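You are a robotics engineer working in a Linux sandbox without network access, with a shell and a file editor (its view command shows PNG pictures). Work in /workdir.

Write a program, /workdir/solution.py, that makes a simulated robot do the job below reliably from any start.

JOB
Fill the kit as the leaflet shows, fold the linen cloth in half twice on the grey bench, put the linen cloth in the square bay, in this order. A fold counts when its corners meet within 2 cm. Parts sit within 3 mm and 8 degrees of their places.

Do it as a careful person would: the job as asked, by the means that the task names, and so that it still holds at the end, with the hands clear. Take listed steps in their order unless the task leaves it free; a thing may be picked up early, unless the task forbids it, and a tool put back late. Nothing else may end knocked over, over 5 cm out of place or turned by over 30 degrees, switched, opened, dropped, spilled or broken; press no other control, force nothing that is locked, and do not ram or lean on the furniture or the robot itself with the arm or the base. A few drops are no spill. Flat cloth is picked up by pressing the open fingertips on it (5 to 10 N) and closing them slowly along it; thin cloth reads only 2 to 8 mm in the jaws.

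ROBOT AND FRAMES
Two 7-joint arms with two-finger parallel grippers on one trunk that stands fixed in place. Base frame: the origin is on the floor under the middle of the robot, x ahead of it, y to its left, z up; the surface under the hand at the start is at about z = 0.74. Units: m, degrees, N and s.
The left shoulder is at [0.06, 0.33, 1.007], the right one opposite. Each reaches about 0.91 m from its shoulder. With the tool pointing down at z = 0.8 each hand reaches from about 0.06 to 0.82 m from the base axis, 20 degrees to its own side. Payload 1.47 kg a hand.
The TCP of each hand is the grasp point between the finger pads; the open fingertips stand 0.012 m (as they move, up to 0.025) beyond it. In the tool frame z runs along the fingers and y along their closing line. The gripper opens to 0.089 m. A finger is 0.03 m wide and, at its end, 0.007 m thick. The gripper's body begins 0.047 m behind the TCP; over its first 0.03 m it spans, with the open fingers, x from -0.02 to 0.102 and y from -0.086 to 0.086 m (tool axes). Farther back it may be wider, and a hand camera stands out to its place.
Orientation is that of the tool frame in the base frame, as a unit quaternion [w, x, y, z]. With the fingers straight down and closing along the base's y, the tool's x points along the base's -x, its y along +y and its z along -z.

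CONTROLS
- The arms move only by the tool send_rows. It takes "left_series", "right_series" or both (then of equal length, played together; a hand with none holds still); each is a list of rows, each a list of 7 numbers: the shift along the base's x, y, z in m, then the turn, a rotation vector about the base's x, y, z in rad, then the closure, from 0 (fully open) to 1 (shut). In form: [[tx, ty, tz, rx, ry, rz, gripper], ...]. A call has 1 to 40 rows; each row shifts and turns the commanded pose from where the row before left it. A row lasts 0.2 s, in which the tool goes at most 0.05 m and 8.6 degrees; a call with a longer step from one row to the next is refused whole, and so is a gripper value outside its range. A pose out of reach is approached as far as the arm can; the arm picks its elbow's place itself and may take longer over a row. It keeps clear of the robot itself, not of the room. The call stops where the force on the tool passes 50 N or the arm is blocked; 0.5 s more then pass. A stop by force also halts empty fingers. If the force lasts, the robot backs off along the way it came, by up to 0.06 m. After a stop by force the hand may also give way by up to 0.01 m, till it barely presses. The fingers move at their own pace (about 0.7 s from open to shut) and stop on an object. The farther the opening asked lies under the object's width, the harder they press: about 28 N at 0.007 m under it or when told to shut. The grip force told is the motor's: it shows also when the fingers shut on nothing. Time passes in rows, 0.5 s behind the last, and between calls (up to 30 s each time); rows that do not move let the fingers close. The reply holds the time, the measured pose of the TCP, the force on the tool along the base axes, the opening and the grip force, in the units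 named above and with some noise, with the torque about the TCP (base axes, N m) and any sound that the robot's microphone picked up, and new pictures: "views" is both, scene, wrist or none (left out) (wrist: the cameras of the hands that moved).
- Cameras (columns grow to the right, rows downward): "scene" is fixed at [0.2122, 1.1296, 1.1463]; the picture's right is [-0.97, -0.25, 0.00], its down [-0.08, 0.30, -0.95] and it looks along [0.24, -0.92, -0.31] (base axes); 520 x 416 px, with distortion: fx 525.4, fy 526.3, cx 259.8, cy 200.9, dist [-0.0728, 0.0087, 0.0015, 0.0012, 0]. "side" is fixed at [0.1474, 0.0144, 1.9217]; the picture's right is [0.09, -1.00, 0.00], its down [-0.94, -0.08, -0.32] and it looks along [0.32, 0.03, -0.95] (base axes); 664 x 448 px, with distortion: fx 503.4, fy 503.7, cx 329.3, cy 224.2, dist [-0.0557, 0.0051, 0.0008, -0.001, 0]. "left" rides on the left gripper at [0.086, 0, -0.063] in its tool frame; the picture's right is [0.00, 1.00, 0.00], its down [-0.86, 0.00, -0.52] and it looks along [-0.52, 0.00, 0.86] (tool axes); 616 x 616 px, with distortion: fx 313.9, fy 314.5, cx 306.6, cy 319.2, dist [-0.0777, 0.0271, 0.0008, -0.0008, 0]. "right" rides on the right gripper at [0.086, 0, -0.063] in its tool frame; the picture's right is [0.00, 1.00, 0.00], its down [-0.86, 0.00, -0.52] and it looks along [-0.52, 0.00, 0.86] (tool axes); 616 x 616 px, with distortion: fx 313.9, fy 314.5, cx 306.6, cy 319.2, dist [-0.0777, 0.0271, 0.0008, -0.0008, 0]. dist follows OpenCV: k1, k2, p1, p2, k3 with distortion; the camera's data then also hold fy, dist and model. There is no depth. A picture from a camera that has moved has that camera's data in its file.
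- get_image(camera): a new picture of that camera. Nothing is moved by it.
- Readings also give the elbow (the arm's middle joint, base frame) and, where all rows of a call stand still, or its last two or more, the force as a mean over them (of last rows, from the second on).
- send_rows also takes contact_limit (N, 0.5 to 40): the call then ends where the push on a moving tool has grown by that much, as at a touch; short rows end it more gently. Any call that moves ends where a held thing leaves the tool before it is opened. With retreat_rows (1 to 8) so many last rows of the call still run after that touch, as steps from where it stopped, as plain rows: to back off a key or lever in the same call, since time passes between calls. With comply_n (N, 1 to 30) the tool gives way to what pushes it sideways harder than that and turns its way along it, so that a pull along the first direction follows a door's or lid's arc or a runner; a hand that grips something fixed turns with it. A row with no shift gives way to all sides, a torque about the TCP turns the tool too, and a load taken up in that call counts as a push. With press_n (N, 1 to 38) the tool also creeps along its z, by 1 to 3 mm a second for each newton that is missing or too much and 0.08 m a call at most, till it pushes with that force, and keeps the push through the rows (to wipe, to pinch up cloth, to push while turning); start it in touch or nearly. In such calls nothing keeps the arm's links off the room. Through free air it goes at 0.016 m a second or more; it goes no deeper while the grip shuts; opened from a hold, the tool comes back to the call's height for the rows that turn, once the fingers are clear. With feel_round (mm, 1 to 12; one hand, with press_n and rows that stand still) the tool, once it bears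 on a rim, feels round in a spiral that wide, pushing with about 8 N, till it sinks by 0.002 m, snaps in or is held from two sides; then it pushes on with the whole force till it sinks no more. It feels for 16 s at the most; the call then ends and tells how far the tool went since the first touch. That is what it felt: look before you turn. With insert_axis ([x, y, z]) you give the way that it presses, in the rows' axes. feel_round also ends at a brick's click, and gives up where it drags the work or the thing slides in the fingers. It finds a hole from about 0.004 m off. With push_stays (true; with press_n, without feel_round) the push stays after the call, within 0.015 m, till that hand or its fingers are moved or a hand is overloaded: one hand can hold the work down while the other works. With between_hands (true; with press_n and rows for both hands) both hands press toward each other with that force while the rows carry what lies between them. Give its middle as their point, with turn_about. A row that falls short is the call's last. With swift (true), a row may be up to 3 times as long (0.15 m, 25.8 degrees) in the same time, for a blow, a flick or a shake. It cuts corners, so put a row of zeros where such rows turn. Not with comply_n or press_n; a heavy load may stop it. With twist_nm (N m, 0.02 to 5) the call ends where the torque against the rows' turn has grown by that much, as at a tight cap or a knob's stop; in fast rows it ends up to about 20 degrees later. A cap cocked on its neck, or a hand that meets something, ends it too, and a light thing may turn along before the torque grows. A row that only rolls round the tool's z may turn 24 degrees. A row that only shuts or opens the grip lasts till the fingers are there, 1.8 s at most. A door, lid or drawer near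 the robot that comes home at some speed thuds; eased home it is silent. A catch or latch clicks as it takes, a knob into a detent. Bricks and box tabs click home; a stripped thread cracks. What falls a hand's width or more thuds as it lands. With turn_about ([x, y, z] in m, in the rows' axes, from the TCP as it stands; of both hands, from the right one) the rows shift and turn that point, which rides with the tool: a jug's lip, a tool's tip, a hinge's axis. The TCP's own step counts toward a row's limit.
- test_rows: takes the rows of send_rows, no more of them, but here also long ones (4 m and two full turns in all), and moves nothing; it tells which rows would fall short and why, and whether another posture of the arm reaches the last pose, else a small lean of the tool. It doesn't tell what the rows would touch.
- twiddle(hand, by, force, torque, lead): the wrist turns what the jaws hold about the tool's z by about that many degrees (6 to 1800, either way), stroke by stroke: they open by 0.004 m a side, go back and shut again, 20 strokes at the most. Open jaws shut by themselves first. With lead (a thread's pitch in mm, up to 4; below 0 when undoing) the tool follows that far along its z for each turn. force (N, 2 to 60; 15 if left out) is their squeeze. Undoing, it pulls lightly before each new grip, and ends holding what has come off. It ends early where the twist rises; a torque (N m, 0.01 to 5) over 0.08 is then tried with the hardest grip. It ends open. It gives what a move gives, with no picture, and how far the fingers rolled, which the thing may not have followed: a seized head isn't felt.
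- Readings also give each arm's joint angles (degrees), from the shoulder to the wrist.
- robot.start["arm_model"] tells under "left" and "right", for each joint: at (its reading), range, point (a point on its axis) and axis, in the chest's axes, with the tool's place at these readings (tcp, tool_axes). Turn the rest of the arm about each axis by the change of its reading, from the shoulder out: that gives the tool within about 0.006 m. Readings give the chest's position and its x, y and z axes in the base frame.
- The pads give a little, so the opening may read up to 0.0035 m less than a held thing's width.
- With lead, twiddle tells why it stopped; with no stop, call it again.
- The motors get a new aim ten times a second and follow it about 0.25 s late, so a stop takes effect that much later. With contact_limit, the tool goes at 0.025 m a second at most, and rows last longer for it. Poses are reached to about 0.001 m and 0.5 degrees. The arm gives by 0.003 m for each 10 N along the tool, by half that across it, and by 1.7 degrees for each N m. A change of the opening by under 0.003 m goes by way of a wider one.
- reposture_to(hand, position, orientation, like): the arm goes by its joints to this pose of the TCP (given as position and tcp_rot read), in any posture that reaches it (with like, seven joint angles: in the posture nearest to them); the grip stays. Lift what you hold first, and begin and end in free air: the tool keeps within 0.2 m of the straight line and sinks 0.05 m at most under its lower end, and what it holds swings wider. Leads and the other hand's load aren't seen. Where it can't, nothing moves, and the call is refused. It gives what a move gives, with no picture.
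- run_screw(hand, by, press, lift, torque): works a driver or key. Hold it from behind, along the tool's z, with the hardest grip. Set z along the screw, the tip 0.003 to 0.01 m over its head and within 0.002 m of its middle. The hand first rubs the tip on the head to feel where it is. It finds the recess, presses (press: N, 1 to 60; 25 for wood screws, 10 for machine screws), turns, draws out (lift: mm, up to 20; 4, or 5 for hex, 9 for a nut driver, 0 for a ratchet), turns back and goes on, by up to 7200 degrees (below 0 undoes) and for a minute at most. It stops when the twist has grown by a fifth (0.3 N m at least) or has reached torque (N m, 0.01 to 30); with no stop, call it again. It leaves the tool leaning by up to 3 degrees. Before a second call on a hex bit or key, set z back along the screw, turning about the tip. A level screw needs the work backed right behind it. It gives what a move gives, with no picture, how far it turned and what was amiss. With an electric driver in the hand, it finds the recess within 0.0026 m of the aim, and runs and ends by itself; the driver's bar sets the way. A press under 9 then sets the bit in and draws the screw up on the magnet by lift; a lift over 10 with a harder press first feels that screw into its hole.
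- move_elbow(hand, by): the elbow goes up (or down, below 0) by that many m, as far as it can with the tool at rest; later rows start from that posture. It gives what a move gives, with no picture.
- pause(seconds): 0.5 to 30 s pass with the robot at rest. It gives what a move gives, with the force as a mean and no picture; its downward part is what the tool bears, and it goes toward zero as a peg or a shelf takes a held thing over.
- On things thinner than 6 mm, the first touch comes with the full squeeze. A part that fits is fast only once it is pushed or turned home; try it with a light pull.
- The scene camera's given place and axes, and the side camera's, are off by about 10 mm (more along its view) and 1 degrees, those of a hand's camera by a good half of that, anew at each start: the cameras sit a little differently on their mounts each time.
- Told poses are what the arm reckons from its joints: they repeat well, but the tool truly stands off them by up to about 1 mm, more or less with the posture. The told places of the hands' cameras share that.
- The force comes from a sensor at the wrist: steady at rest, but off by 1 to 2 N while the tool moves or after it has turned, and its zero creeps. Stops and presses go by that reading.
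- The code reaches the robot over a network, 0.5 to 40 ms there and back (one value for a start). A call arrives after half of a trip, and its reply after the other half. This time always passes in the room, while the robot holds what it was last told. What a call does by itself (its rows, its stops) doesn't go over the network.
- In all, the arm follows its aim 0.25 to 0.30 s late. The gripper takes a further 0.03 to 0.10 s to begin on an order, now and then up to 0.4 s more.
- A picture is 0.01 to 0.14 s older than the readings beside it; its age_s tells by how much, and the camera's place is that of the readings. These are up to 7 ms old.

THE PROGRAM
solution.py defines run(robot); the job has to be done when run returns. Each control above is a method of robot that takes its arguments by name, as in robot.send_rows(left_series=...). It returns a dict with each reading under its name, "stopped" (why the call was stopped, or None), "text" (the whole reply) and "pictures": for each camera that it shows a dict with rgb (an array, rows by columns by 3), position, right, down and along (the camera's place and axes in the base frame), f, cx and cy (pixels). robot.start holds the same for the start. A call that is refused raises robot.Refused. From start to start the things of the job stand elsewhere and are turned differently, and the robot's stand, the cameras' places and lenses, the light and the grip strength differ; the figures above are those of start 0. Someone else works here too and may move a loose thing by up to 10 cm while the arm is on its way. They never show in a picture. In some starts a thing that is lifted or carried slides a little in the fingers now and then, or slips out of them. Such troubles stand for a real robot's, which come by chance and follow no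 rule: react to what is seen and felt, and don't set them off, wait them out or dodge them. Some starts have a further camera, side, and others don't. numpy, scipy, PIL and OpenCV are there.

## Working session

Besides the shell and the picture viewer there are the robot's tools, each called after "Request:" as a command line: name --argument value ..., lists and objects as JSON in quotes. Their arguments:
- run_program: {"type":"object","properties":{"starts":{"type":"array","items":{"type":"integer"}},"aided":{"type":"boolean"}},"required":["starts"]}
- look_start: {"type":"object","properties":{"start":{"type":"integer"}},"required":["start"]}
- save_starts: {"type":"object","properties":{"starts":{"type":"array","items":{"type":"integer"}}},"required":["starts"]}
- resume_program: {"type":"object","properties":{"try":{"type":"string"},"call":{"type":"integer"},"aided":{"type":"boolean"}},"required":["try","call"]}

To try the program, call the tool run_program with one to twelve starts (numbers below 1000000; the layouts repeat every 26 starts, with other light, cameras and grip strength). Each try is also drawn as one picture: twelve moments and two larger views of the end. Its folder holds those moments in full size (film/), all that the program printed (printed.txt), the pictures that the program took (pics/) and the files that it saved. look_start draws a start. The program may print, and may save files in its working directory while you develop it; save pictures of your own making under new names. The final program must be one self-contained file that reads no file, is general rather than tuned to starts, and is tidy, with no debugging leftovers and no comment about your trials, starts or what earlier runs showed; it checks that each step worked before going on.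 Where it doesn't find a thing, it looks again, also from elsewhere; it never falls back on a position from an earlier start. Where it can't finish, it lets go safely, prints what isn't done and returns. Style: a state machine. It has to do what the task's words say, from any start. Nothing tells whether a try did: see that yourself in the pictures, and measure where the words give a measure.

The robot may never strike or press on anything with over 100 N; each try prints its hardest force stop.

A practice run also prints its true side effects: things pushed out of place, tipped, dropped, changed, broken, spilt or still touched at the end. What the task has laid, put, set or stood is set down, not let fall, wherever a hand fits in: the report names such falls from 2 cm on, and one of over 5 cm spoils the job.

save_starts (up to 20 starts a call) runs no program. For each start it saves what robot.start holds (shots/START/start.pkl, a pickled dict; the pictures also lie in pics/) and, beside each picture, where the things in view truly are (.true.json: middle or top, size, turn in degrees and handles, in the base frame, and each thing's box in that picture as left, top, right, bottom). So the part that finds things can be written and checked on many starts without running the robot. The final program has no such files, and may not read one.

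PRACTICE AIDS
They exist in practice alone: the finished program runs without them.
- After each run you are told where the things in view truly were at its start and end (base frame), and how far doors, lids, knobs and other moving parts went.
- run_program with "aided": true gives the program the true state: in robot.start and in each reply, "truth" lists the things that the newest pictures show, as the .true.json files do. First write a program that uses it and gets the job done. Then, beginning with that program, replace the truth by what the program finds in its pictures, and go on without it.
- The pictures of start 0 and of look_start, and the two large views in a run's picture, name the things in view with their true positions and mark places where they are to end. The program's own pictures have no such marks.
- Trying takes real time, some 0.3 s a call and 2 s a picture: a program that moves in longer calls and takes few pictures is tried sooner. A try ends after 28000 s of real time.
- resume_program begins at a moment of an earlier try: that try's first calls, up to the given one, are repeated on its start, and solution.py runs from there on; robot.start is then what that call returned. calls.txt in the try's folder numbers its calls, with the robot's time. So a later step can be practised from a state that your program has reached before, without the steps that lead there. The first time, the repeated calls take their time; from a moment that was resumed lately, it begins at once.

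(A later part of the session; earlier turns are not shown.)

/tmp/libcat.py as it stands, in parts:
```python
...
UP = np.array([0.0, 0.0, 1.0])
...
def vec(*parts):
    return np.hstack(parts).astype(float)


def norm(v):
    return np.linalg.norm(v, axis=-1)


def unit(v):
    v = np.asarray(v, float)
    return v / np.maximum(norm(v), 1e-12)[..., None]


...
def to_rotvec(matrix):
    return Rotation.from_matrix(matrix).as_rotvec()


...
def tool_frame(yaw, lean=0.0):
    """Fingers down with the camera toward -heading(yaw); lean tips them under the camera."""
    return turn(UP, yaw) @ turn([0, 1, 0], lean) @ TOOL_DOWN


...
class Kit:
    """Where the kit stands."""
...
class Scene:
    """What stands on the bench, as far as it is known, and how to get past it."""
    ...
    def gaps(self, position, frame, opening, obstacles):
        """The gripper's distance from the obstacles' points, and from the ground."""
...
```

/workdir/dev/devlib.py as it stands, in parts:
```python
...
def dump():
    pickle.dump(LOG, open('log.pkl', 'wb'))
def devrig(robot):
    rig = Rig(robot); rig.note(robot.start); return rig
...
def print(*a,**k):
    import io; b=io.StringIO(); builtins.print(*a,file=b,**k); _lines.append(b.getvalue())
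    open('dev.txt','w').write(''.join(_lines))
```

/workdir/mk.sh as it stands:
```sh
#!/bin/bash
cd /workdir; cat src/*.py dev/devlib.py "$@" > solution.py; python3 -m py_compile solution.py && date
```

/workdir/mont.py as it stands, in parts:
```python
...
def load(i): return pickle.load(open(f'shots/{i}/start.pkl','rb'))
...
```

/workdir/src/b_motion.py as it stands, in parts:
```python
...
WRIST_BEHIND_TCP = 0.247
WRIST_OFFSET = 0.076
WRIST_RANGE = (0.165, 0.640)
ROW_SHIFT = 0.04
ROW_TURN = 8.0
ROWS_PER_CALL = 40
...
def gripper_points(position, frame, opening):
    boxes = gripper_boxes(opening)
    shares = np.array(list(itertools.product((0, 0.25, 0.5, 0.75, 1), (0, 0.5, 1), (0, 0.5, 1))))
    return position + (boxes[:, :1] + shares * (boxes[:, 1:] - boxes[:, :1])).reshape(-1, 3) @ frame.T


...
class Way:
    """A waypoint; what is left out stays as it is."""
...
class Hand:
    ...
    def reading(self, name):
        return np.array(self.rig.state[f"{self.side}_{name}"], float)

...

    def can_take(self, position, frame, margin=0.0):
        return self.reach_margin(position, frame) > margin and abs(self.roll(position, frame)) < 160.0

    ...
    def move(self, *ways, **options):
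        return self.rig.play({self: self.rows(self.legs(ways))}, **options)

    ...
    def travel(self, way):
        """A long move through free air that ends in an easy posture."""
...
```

View /workdir/start0/pics/000_side.png

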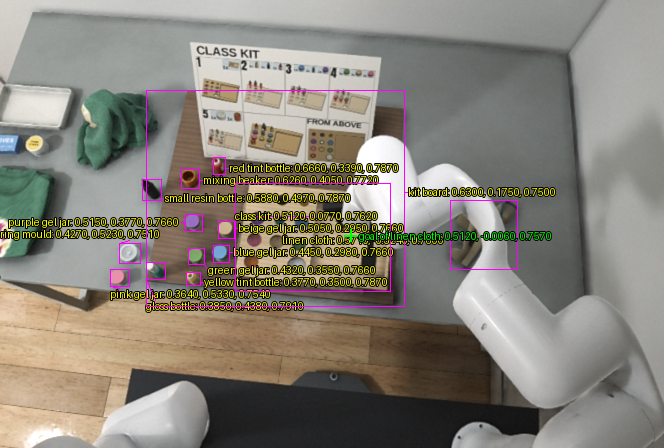

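```bash
cd /workdir && cat src/g_filler.py && python3 - <<'E'
import pickle,numpy as np
L=pickle.load(open('layouts.pkl','rb'))
print(type(L))
k=list(L)[0] if isinstance(L,dict) else 0
print(L[k])
E
```

```text
# --------------------------------------------------------------------------
# Filling the kit
# --------------------------------------------------------------------------

SEARCH_AREAS = ((0.02, 0.33), (0.07, 0.42), (-0.04, 0.36), (0.0, 0.1), (0.02, 0.25), (0.0, -0.05))


def standing(part, foot):
    return Placement(part, foot + UP * part.shape.height / 2, UP)


class Filler:
    """The steps by which one hand brings a part into its pocket."""

    def __init__(self, hand, scene):
        self.hand, self.scene, self.kit = hand, scene, scene.kit
        self.grip, self.target, self.shunned = None, None, []
        self.seated, self.lost_at = set(), None
        self.areas = itertools.cycle(SEARCH_AREAS)

    def seat(self, part):
        return standing(part, self.kit.at(*part.pocket, SEAT_Z))

    def parking(self, part):
        """A free place in the bay, where a part can stand to be gripped anew."""
        others = self.scene.obstacles(without=part)
        feet = [self.kit.at(*(vec(BAY_MIDDLE) + shift), FLOOR_Z) for shift in itertools.product((0, -0.04, 0.04), repeat=2)]
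        return standing(part, max(feet, key=lambda foot: min(0.07, norm(others - foot).min())))

    def lose(self, part, place):
        self.scene.placements.pop(part, None)
        self.lost_at = place

    def go(self, goal):
        self.hand.move(*self.scene.route(self.hand, goal, self.grip))

    def look_from(self, ways):
        views = []
        for way in ways:
            way.closure = 0.0
            self.go(way)
            views.append(self.hand.look())
        return views

    def survey(self):
        """Look over an area from three sides and note where the missing parts are."""
        around = self.kit.at(*next(self.areas), BOARD_Z) if self.lost_at is None else vec(self.lost_at[:2], BOARD_Z)
        self.lost_at, known = None, self.scene.placements
        views = self.look_from(self.scene.viewpoints(self.hand, around, 0.33, 3))
        for least in (SURE_SCORE, SEEN_SCORE):
            for part in LEAFLET:
                placement = None if part in known else find_part(part, views, self.kit, around, 0.24, known.values())
                if placement and placement.score > least:
                    known[part] = placement

    def check_seat(self, part, views):
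        """Measure a part that should sit in its pocket, and note whether it does."""
        seat = self.seat(part)
        freedom = (np.eye(3), np.eye(3)) if len(views) > 1 else (np.eye(3)[:2], [])
        seen = right_way_round(refine(replace(seat, part=part.sunk), views, *freedom), views)
        self.seated.discard(part)
        if seen.score > STILL_THERE_SCORE and norm(seen.middle - seat.middle) < 0.004 and seen.tilt < 7.0:
            self.seated.add(part)
            self.scene.placements[part] = seat
        return part in self.seated

    def inspect(self, part):
        """Measure a part from close by; it is forgotten if it is no longer there."""
        known = self.scene.placements
        views = self.look_from(self.scene.viewpoints(self.hand, known[part].middle, 0.17, 2, part))
        place = known.pop(part).middle
        if not self.check_seat(part, views):
            placement = find_part(part, views, self.kit, place, 0.05, known.values())
            if placement is None:
                self.lose(part, place)
                raise Trouble(f"the {part.name} is not where it was")
            known[part] = placement

    def check_neighbours(self, view, part):
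        """Raise if a loose part that is in plain view no longer shows at its place."""
        for other in list(self.scene.placements.values()):
            rest = [p for p in self.scene.placements.values() if p is not other]
            sight = unit(view.place - other.middle)
            covered = any((p.middle - other.middle) @ sight > 0 and
                          norm(np.cross(p.skin() - other.middle, sight)).min() < 0.02 for p in rest)
            in_view = outline(other.part.shape, other.middle, other.axis, view)[2].mean() > 0.85
            if other.part != part and in_view and not covered and other.part not in self.seated:
                if refine(other, [view], np.eye(3)[:2], [], (6, 4, 3)).score < 0.7 * STILL_THERE_SCORE:
                    self.lose(other.part, other.middle)
                    raise Trouble(f"the {other.part.name} has moved")

    def pick(self, part):
        hand, source, width = self.hand, self.scene.placements[part], 2 * part.shape.radius
        targets = [(0.0, self.seat(part))]
        if norm(source.middle - self.parking(part).middle) > 0.03 or source.tilt > 8.0:
            targets.append((4.0, self.parking(part)))
        grip, position, frame, opening, self.target = self.scene.plan_move(hand, source, targets, self.shunned)
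        self.go(Way(position + APPROACH * UP, frame, closure_for(opening + 0.02)))
        view = hand.look()
        seen = refine(source, [view], np.eye(3)[:2], [], (6, 4, 3, 2))
        if seen.score < STILL_THERE_SCORE or norm(seen.middle - source.middle) > 0.004:
            self.shunned.append(frame)
            raise Trouble(f"the {part.name} has moved")
        self.check_neighbours(view, part)
        self.shunned.append(frame)
        position = position + seen.middle - source.middle
        hand.move(Way(position + APPROACH * UP, closure=closure_for(opening), rows=2))
        if hand.move(Way(position, step=0.01), contact_limit=6.0):
            raise Trouble(f"the fingers met something beside the {part.name}")
        hand.move(Way(closure=closure_for(width - 0.003), rows=3), Way(closure=1.0))
        if not width - 0.006 < hand.opening < width + 0.003:
            hand.move(Way(closure=closure_for(opening), rows=3))
            raise Trouble(f"the fingers missed the {part.name}")
        self.grip, self.shunned = grip, []
        del self.scene.placements[part]
        hand.move(Way(position + 0.01 * UP, rows=2), Way(position + 0.04 * UP, rows=2))
        self.check_hold()

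    def holds(self):
        return self.grip is not None and self.hand.opening > 0.5 * self.grip.part.shape.radius

    def check_hold(self):
        if not self.holds():
            raise Trouble(f"the {self.grip.part.name} slipped out")

    def hover(self):
        """Carry the held part over its target and measure the pockets anew; gives the pose in which it sits there."""
        hand, part = self.hand, self.grip.part
        _, position, frame, _ = self.scene.best_approach(hand, self.grip, self.target, [2 * part.shape.radius + RELEASE_GAP])
        if position is None:
            raise Trouble(f"no way to set the {part.name} down")
        self.go(Way(position + (APPROACH - 0.005) * UP, frame))
        self.check_hold()
        view = hand.look()
        hidden = [self.grip.held(view.tool_position, view.tool_frame), *self.scene.placements.values()]
        return position + pocket_shift(view, [p for p in LEAFLET if p not in self.seated], self.kit, [p.skin() for p in hidden]), frame

    def put(self):
        """Set the held part down at its target; on a pocket's rim it feels round for the way in."""
        def is_down():
            return hand.position[2] < position[2] + 0.005

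        hand, part = self.hand, self.grip.part
        into_pocket = np.allclose(self.target.middle, self.seat(part).middle)
        position, frame = self.hover()
        hand.move(Way(vec(position[:2], hand.position[2]), frame), Way(position + 0.02 * UP, step=0.015), Way())
        touched = hand.move(Way(position - 0.01 * UP, step=0.0025), contact_limit=4.0)
        for feeling in ({}, {"feel_round": 4.0}):
            if into_pocket and not is_down():
                hand.move(Way(rows=6), press_n=8.0, insert_axis=[0.0, 0.0, -1.0], **feeling)
        self.check_hold()
        if not touched or (into_pocket and not is_down()):
            raise Trouble(f"the {part.name} did not come down to its place")
        self.let_go()
        if into_pocket and not self.check_seat(part, [hand.look()]):
            raise Trouble(f"the {part.name} does not show in its pocket")

    def let_go(self):
        hand, part = self.hand, self.grip.part
        hand.move(Way(closure=closure_for(2 * part.shape.radius + RELEASE_GAP)), Way(rows=2))
        self.scene.placements[part], self.grip = self.target, None
        hand.move(Way(hand.position + 0.02 * UP, step=0.01), Way(hand.position + APPROACH * UP, step=0.025),
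                  Way(closure=0.2, rows=2))

    def rise(self):
        """Lift the hand straight out of whatever it is in."""
        if self.hand.position[2] < RIM_Z + 0.11:
            self.hand.move(Way(self.hand.position + 0.05 * UP, step=0.015))

    def check_kit(self):
        views = self.look_from(self.scene.viewpoints(self.hand, self.kit.at(0.0, 0.09, RIM_Z), 0.24, 3))
        return all([self.check_seat(part, views) for part in LEAFLET])


<class 'dict'>
{'linen cloth': {'name': 'linen cloth', 'centre': [0.571, -0.324, 0.76], 'corners': [[0.463, -0.361, 0.741], [0.644, -0.424, 0.741], [0.639, -0.299, 0.75], [0.494, -0.257, 0.751]], 'top_z': 0.806, 'own_corners': [[0.644, -0.424, 0.741], [0.592, -0.345, 0.741], [0.525, -0.253, 0.741], [0.463, -0.361, 0.741]], 'lies_open': 0.25}, 'class kit': {'name': 'class kit', 'centre': [0.512, 0.077, 0.762], 'size': [0.356, 0.236, 0.02], 'yaw': -90.0, 'tilt': 0, 'foot_top_z': [0.752, 0.772], 'box': [-17, 311, 92, 430]}}
```

```bash
cd /workdir && W=150 ./st 075 | head -120; python3 - <<'E'
import pickle,numpy as np
L=pickle.load(open('layouts.pkl','rb'))
for k in sorted(L)[:26]:
    K=np.array(L[k]['class kit']['centre']); c=np.array(L[k]['linen cloth']['centre'])
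    print(k,K[:2],(c-K)[:2].round(2),end=' | ')
E
```

```text
== 075_start0
  a0.22 209x130 f0.59 S0.80/c0:2 S0.79/c3:1 p0.69/c2:63 p0.34/c2:29
36 open_cloth
OPEN_CLOTH: the cloth is not in the fingers
63 recover_cloth
  ! 65.7 ['left hand: row 1 (row 1: the arm would meet the other arm; short by 0.012 m and 0.0 degrees)']
RECOVER_CLOTH: a pose was out of reach
66 recover_cloth
  ! 68.1 ['left hand: row 1 (row 1: the arm would meet the other arm; short by 0.037 m and 0.0 degrees)']
RECOVER_CLOTH: a pose was out of reach
122 give_up
Not done
END 122
== 075_start2
  a0.26 123x230 f0.66 S0.89/c3:2 S0.88/c0:2 p0.62/c2:29 p0.35/c2:46
36 open_cloth
   c2.0 b12 n9 180,0,15>180,0,15 0,-15,15>0,-15,15 [1.7, 2.1]
  a0.99 274x284 f0.92 skew 12 true 14 err [17, 8, 5, 10] gap [4, 6, 1, 11]
103 square_cloth
  ! 114.1 ['left hand: row 9 (row 9: the arm would meet the other arm; short by 0.02 m and 3.0 degrees)']
SQUARE_CLOTH: a pose was out of reach
114 recover_cloth
  a0.98 272x285 f0.92 skew 14 true 16 err [17, 8, 4, 11] gap [4, 6, 1, 12]
138 fold_once
   c1.5 b24 n9 180,0,0>180,0,0 0,0,0>0,0,0 [2.1, 2.3]
  a0.52 139x285 f0.97 along [-12, -14] back [7, -1] z [0, 7, 0, 0]
204 fold_twice
  packet 154x159 [2.7] 3.6 SPREAD 19 back [97, 81, 85, 87] side [-89, -83, -91, -84] z [0, 8, 0, 1]
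  bay False 163x146 f0.81 [-93, -59] [69, 89] FINAL 51 x [64, 46, 57, 54] y [85, 85, 36, 83] z [1, 8, 1, 1]
END 262
== 075_start6
FIND_CLOTH: the cloth lies at the edge of the pictures
  a0.27 189x151 f0.69 S0.83/c3:1 p0.47/c0:2 p0.29/c2:82 S0.21/c1:57
47 open_cloth
   c2.7 b-168 n6 180,0,42>180,0,42 0,0,0>0,0,0 [3.2, 2.0]
FIND_CLOTH: the cloth lies at the edge of the pictures
  a0.32 137x252 f0.68 S0.94/c0:2 p0.68/c3:10 p0.63/c1:73 p0.18/c3:62
141 open_cloth
   c3.9 b-180 n6 180,30,42>180,15,42 0,0,0>0,0,0 [2.0, 2.0]
  a0.66 224x269 f0.80 p0.90/c2:3 p0.86/c1:1 p0.61/c3:24 S0.54/c3:3
209 open_cloth
   c2.5 b-180 n6 180,15,42>180,15,42 0,0,0>0,0,0 [8.4, 3.2]
  a0.82 246x273 f0.89 p0.93/c2:3 p0.88/c1:2 p0.74/c3:23 p0.40/c0:6
293 open_cloth
   c2.4 b-180 n6 180,0,15>180,15,30 0,0,0>0,0,0 [2.0, 2.7]
  a0.97 273x273 f0.95 skew 10 true 3 err [2, 14, 25, 2] gap [1, 2, 17, 3]
374 square_cloth
  a0.96 276x275 f0.93 skew -16 true -13 err [6, 14, 19, 4] gap [1, 4, 15, 5]
413 fold_once
   c0.3 b-180 n6 0,0,-15>0,0,-15 0,0,0>0,0,0 [2.0, 2.0]
472 give_up
Not done
END 472
== 075_start9
  a0.22 204x153 f0.51 p0.95/c2:2 S0.85/c3:1 S0.77/c0:3 p0.76/c2:78
36 open_cloth
  a0.22 226x125 f0.57 p0.91/c2:2 S0.87/c0:1 S0.82/c3:1 p0.55/c1:44
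64 open_cloth
OPEN_CLOTH: the cloth is not in the fingers
98 recover_cloth
FIND_CLOTH: the cloth lies at the edge of the pictures
  a0.24 214x132 f0.63 S0.94/c0:3 p0.88/c2:3 S0.85/c3:2 p0.65/c1:47
136 open_cloth
   c3.7 b-168 n6 180,0,42>180,15,42 0,0,0>0,0,0 [1.6, 1.6, 2.0]
  a1.00 279x276 f0.95 skew 9 true 15 err [11, 8, 1, 15] gap [7, 8, 2, 3]
214 square_cloth
  a1.00 274x276 f0.96 skew -9 true 2 err [7, 6, 5, 16] gap [3, 6, 1, 6]
250 fold_once
   c1.1 b-180 n6 180,0,30>180,0,30 0,0,0>0,0,0 [2.0, 2.0]
  a0.51 141x280 f0.95 along [0, 4] back [4, -1] z [2, 2, 3, 0]
316 fold_twice
  packet 148x144 [2.7] 3.2 SPREAD 36 back [96, 89, 97, 125] side [67, 66, 85, 65] z [8, 7, 0, 4]
  bay False 70x187 f0.42 [47, -95] [117, 92] FINAL 36 x [59, 51, 67, 87] y [-62, -61, -78, -60] z [9, 7, 1, 3]
END 377
== 075_start13
FIND_CLOTH: the cloth lies at the edge of the pictures
  a0.27 212x143 f0.64 S0.80/c3:2 S0.77/c0:10 p0.61/c2:41 p0.33/c1:56
48 open_cloth
  ! 66.5 ['the right forearm leant on something, up to 41 N', 'stopped in row 6 (right hand): the arm was blocked (forearm on something outside); the 
OPEN_CLOTH: stopped in row 6 (right hand): the arm was blocked (forearm on something outside); the commanded pose is now the measured one
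66 recover_cloth
  ! 69.0 ['left hand: row 2 (row 2: the arm would meet the other arm; short by 0.018 m and 0.0 degrees)']
RECOVER_CLOTH: a pose was out of reach
69 recover_cloth
  ! 71.3 ['left hand: row 1 (row 1: the arm would meet the other arm; short by 0.018 m and 0.0 degrees)']
RECOVER_CLOTH: a pose was out of reach
124 give_up
Not done
END 124
== 075_start22
  a0.28 206x152 f0.65 S0.93/c0:3 S0.85/c3:2 p0.65/c2:62 p0.49/c1:44
34 open_cloth
  a0.31 237x148 f0.64 S0.86/c0:3 S0.85/c3:2 p0.70/c0:47 p0.67/c2:66
60 open_cloth
  a0.33 262x145 f0.63 S0.80/c3:2 p0.78/c0:60 p0.65/c2:66 S0.53/c0:7
96 open_cloth
  a0.33 263x143 f0.63 S0.84/c3:2 p0.74/c0:61 p0.62/c2:67 S0.50/c0:4
129 open_cloth
129 drape_cloth
   c0.0 b180 n6 0,0,0>0,0,0 [2.0]
  a0.84 278x274 f0.81 S0.89/c0:2 p0.17/c3:34
184 open_cloth
184 drape_cloth
   c0.0 b180 n6 0,0,0>0,0,0 [1.6]
  a0.36 355x127 f0.58 S0.82/c0:3 p0.59/c3:89 p0.28/c0:51
236 open_cloth
236 drape_cloth
   c0.0 b180 n6 0,0,0>0,0,0 [2.3]
  a0.29 346x105 f0.59 p0.59/c2:12 p0.59/c1:2 p0.47/c0:21 S0.44/c0:5
287 open_cloth
287 drape_cloth
   c0.0 b180 n6 0,0,0>0,0,0 [7.5]
  a0.31 327x109 f0.63 S0.81/c0:3 p0.70/c3:108 p0.65/c2:59 p0.61/c2:17
341 open_cloth
366 give_up
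Not done
END 366
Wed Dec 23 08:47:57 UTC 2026
0 [0.512 0.077] [ 0.06 -0.4 ] | 1 [0.462 0.127] [ 0.01 -0.37] | 2 [0.362 0.077] [ 0.07 -0.37] | 3 [ 0.412 -0.023] [ 0.01 -0.36] | 4 [0.512 0.077] [ 0.12 -0.36] | 5 [0.462 0.177] [ 0.01 -0.4 ] | 6 [0.512 0.027] [ 0.05 -0.28] | 7 [0.512 0.127] [ 0.05 -0.39] | 8 [0.462 0.027] [-0.   -0.34] | 9 [0.562 0.027] [ 0.02 -0.42] | 10 [0.462 0.077] [ 0.03 -0.43] | 11 [0.512 0.077] [ 0.01 -0.38] | 12 [0.462 0.127] [ 0.05 -0.4 ] | 13 [0.512 0.177] [-0.02 -0.39] | 14 [0.462 0.077] [ 0.03 -0.31] | 15 [0.412 0.077] [ 0.08 -0.4 ] | 16 [ 0.512 -0.023] [ 0.07 -0.36] | 17 [0.562 0.127] [-0.02 -0.36] | 18 [0.462 0.027] [ 0.1  -0.38] | 19 [0.462 0.127] [-0.   -0.33] | 20 [0.562 0.077] [-0.02 -0.34] | 21 [0.462 0.077] [ 0.06 -0.32] | 22 [ 0.512 -0.073] [ 0.02 -0.33] | 23 [0.362 0.077] [ 0.03 -0.36] | 24 [0.512 0.027] [ 0.06 -0.36] | 25 [0.512 0.077] [ 0.06 -0.38] | 
```

```bash
cd /workdir && cp -r src src_bak_0850 && python3 - <<'E'
import re
p='src/b_motion.py'; s=open(p).read()
s=s.replace('''WRIST_RANGE = (0.165, 0.640)
''','''WRIST_RANGE = (0.165, 0.640)
UPPER_ARM, FOREARM = 0.298, 0.351
''')
s=s.replace('''    def can_take(self''','''    def skeleton(self, position, frame):
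        """Points along the middle of the links from the elbow to the gripper, with the elbow high."""
        along = frame[:, 2]
        knuckle = position - WRIST_BEHIND_TCP * along
        wrist = knuckle + WRIST_OFFSET * unit(np.cross(along, np.cross(along, knuckle - self.shoulder)))
        span, outward = norm(wrist - self.shoulder), unit(wrist - self.shoulder)
        ahead = min((UPPER_ARM ** 2 - FOREARM ** 2 + span ** 2) / (2 * span), UPPER_ARM)
        elbow = self.shoulder + ahead * outward + np.sqrt(UPPER_ARM ** 2 - ahead ** 2) * unit(UP - outward[2] * outward)
        return np.vstack([np.linspace(elbow, wrist, 9), np.linspace(knuckle, position - 0.11 * along, 4)])

    def can_take(self''')
open(p,'w').write(s)
E
cat > dev/a1.py <<'E'
def run(robot):
    rig=devrig(robot); L,R=rig.left,rig.right; rng=np.random.default_rng(0); out=[]
    L.travel(Way(vec(0.36,0.2,1.06),tool_frame(-200)))
    L.move(Way(vec(0.4,0.1,0.98),tool_frame(-200)))
    for rp,yaw,lean in (((0.62,-0.33,0.85),-180,0),((0.5,-0.36,0.85),-90,0),((0.58,-0.25,0.85),-250,0),((0.45,-0.36,0.87),-150,15)):
        R.travel(Way(vec(rp),tool_frame(yaw,lean))); sk=R.skeleton(R.position,R.frame)
        print('right',R.reading('joint angles'),R.reading('elbow'),sk[0])
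        n=0
        while n<40:
            p=vec(rng.uniform(0.33,0.62),rng.uniform(-0.36,-0.1),0.85); f=tool_frame(rng.uniform(-330,-130),rng.choice([0,15,30,42]))
            d=norm(L.skeleton(p,f)[:,None]-sk).min()
            if not L.can_take(p,f,0.01) or not 0.07<d<0.19: continue
            n+=1
            q=p+vec(0,0.2,0); 
            rows=[vec(q-L.position,to_rotvec(f@L.frame.T),0.6).tolist(),vec(p-q,0,0,0,0.6).tolist()]
            t=robot.test_rows(left_series=rows)['text']
            g=Scene.gaps(type('S',(),dict(kit=Kit(vec(2,2),0)))(),p,f,0.035,gripper_points(R.position,R.frame,0.035))[0]
            out.append((round(d*1000),round(g*1000),'other arm' in t,'short' in t.replace('none','') and 'would fall short' in t,t))
    pickle.dump(out,open('o.pkl','wb'))
    print(' '.join(f"{d}{'X' if x else '?' if s else ''}{'g' if g<30 else ''}" for d,g,x,s,t in sorted(out)))
    print([t for d,g,x,s,t in out if x][0][:500])
E
./mk.sh dev/a1.py
```

```text
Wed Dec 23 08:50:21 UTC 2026
```

Request:
run_program --starts '[0]' --aided true

```text
start 0: the program ran to its end; ended at 24 s after 166 calls; force stops 0; side effects: none; picture: runs/079_start0/film.png
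truly, at the start (base frame, m): green gel jar middle [0.432, 0.355, 0.766], turned -100.0 degrees; blue gel jar middle [0.445, 0.298, 0.766], turned 0.0 degrees; pink gel jar middle [0.364, 0.533, 0.754], turned -78.0 degrees; purple gel jar middle [0.515, 0.377, 0.766], turned 95.0 degrees; beige gel jar middle [0.505, 0.295, 0.766], turned 107.0 degrees; ring mould middle [0.427, 0.523, 0.751], turned 147.0 degrees; mixing beaker middle [0.626, 0.405, 0.772], turned 27.0 degrees; gloss bottle middle [0.385, 0.438, 0.791], turned 125.0 degrees; yellow tint bottle middle [0.377, 0.35, 0.787], turned -49.0 degrees; red tint bottle middle [0.666, 0.339, 0.787], turned 37.0 degrees; small resin bottle middle [0.588, 0.497, 0.787], turned 167.0 degrees; linen cloth middle [0.571, -0.324, 0.76], its own corners [[0.644, -0.424, 0.741], [0.592, -0.345, 0.741], [0.525, -0.253, 0.741], [0.463, -0.361, 0.741]], 25% lying open; grey bench top [0.735, 0.205, 0.74], turned -90.0 degrees; square bay top [0.512, -0.006, 0.757], turned -90.0 degrees; class kit middle [0.512, 0.077, 0.762], turned -90.0 degrees; kit board middle [0.63, 0.175, 0.75], turned -90.0 degrees
truly, at the end (base frame, m): green gel jar middle [0.432, 0.355, 0.766], turned -100.0 degrees; blue gel jar middle [0.445, 0.298, 0.766], turned 0.0 degrees; pink gel jar middle [0.364, 0.533, 0.754], turned -78.0 degrees; purple gel jar middle [0.515, 0.377, 0.766], turned 95.0 degrees; beige gel jar middle [0.505, 0.295, 0.766], turned 107.0 degrees; ring mould middle [0.427, 0.523, 0.751], turned 147.0 degrees; mixing beaker middle [0.626, 0.405, 0.772], turned 27.0 degrees; gloss bottle middle [0.385, 0.438, 0.791], turned 125.0 degrees; yellow tint bottle middle [0.377, 0.35, 0.787], turned -49.0 degrees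; red tint bottle middle [0.666, 0.339, 0.787], turned 37.0 degrees; small resin bottle middle [0.588, 0.497, 0.787], turned 167.0 degrees; linen cloth middle [0.571, -0.324, 0.76], its own corners [[0.644, -0.424, 0.741], [0.592, -0.345, 0.741], [0.525, -0.253, 0.741], [0.463, -0.361, 0.741]], 25% lying open; grey bench top [0.735, 0.205, 0.74], turned -90.0 degrees; square bay top [0.512, -0.006, 0.757], turned -90.0 degrees; class kit middle [0.512, 0.077, 0.762], turned -90.0 degrees; kit board middle [0.63, 0.175, 0.75], turned -90.0 degrees
```

```bash
cd /workdir && r=$(ls -dt runs/*/ | head -1); cut -c1-1500 $r/dev.txt
```

```text
right [  1.3  24.4  -1.5 104.6   0.9  51.   -0.6] [ 0.2291 -0.3281  1.2519] [ 0.2289 -0.3301  1.2523]
right [ -7.    4.3   3.2 133.   -0.4  42.5 -93.7] [ 0.1339 -0.336   1.295 ] [ 0.1345 -0.3351  1.2953]
right [ 10.1  18.6  -1.5 113.3   0.8  48.   78. ] [ 0.201  -0.3059  1.2682] [ 0.2018 -0.3083  1.268 ]
right [ -5.6 -13.   -1.6 152.   17.3  30.4 -51.3] [ 0.0451 -0.3299  1.3041] [ 0.0463 -0.3274  1.3046]
73g 74g 76g 76Xg 76Xg 78g 79g 81Xg 85g 88g 88g 92g 93g 93Xg 94g 94Xg 96g 97g 98 99g 99 100g 101Xg 101 102g 104 108 109 110g 110 111g 113 114g 115g 115g 115 116g 116g 117 118g 122g 122g 122g 122 123g 124g 124g 125g 126g 127g 127g 127 127 128g 130g 132g 134g 135g 135 136g 137g 137g 137g 138g 138g 140g 140g 141 142g 142 143 144g 145g 145 145 146g 147g 147g 147 148 148 149 152g 153 155g 155 156g 156g 156g 157g 158g 158 159g 160g 160g 160g 160 162g 162g 162g 164g 164g 164 165g 165 165 166 167 169g 169g 170 170 171g 171 171 173g 173g 173g 174g 174 174 174 174 175g 175 176 178 180g 181g 181 181 181 182g 182g 182 183g 183 184 184 184 185g 185g 185g 185 185 186g 186g 186g 186 186 186 186 187 188 189g 189 189 190g 190g 190g
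left hand would fall short: row 2 (row 2: the arm would meet the other arm; short by 0.005 m and 0.0 degrees; no clear posture reaches the last pose from here; it does with the tool turned by [-2.0, -15.0, 0.0] degrees about the base axes)
```

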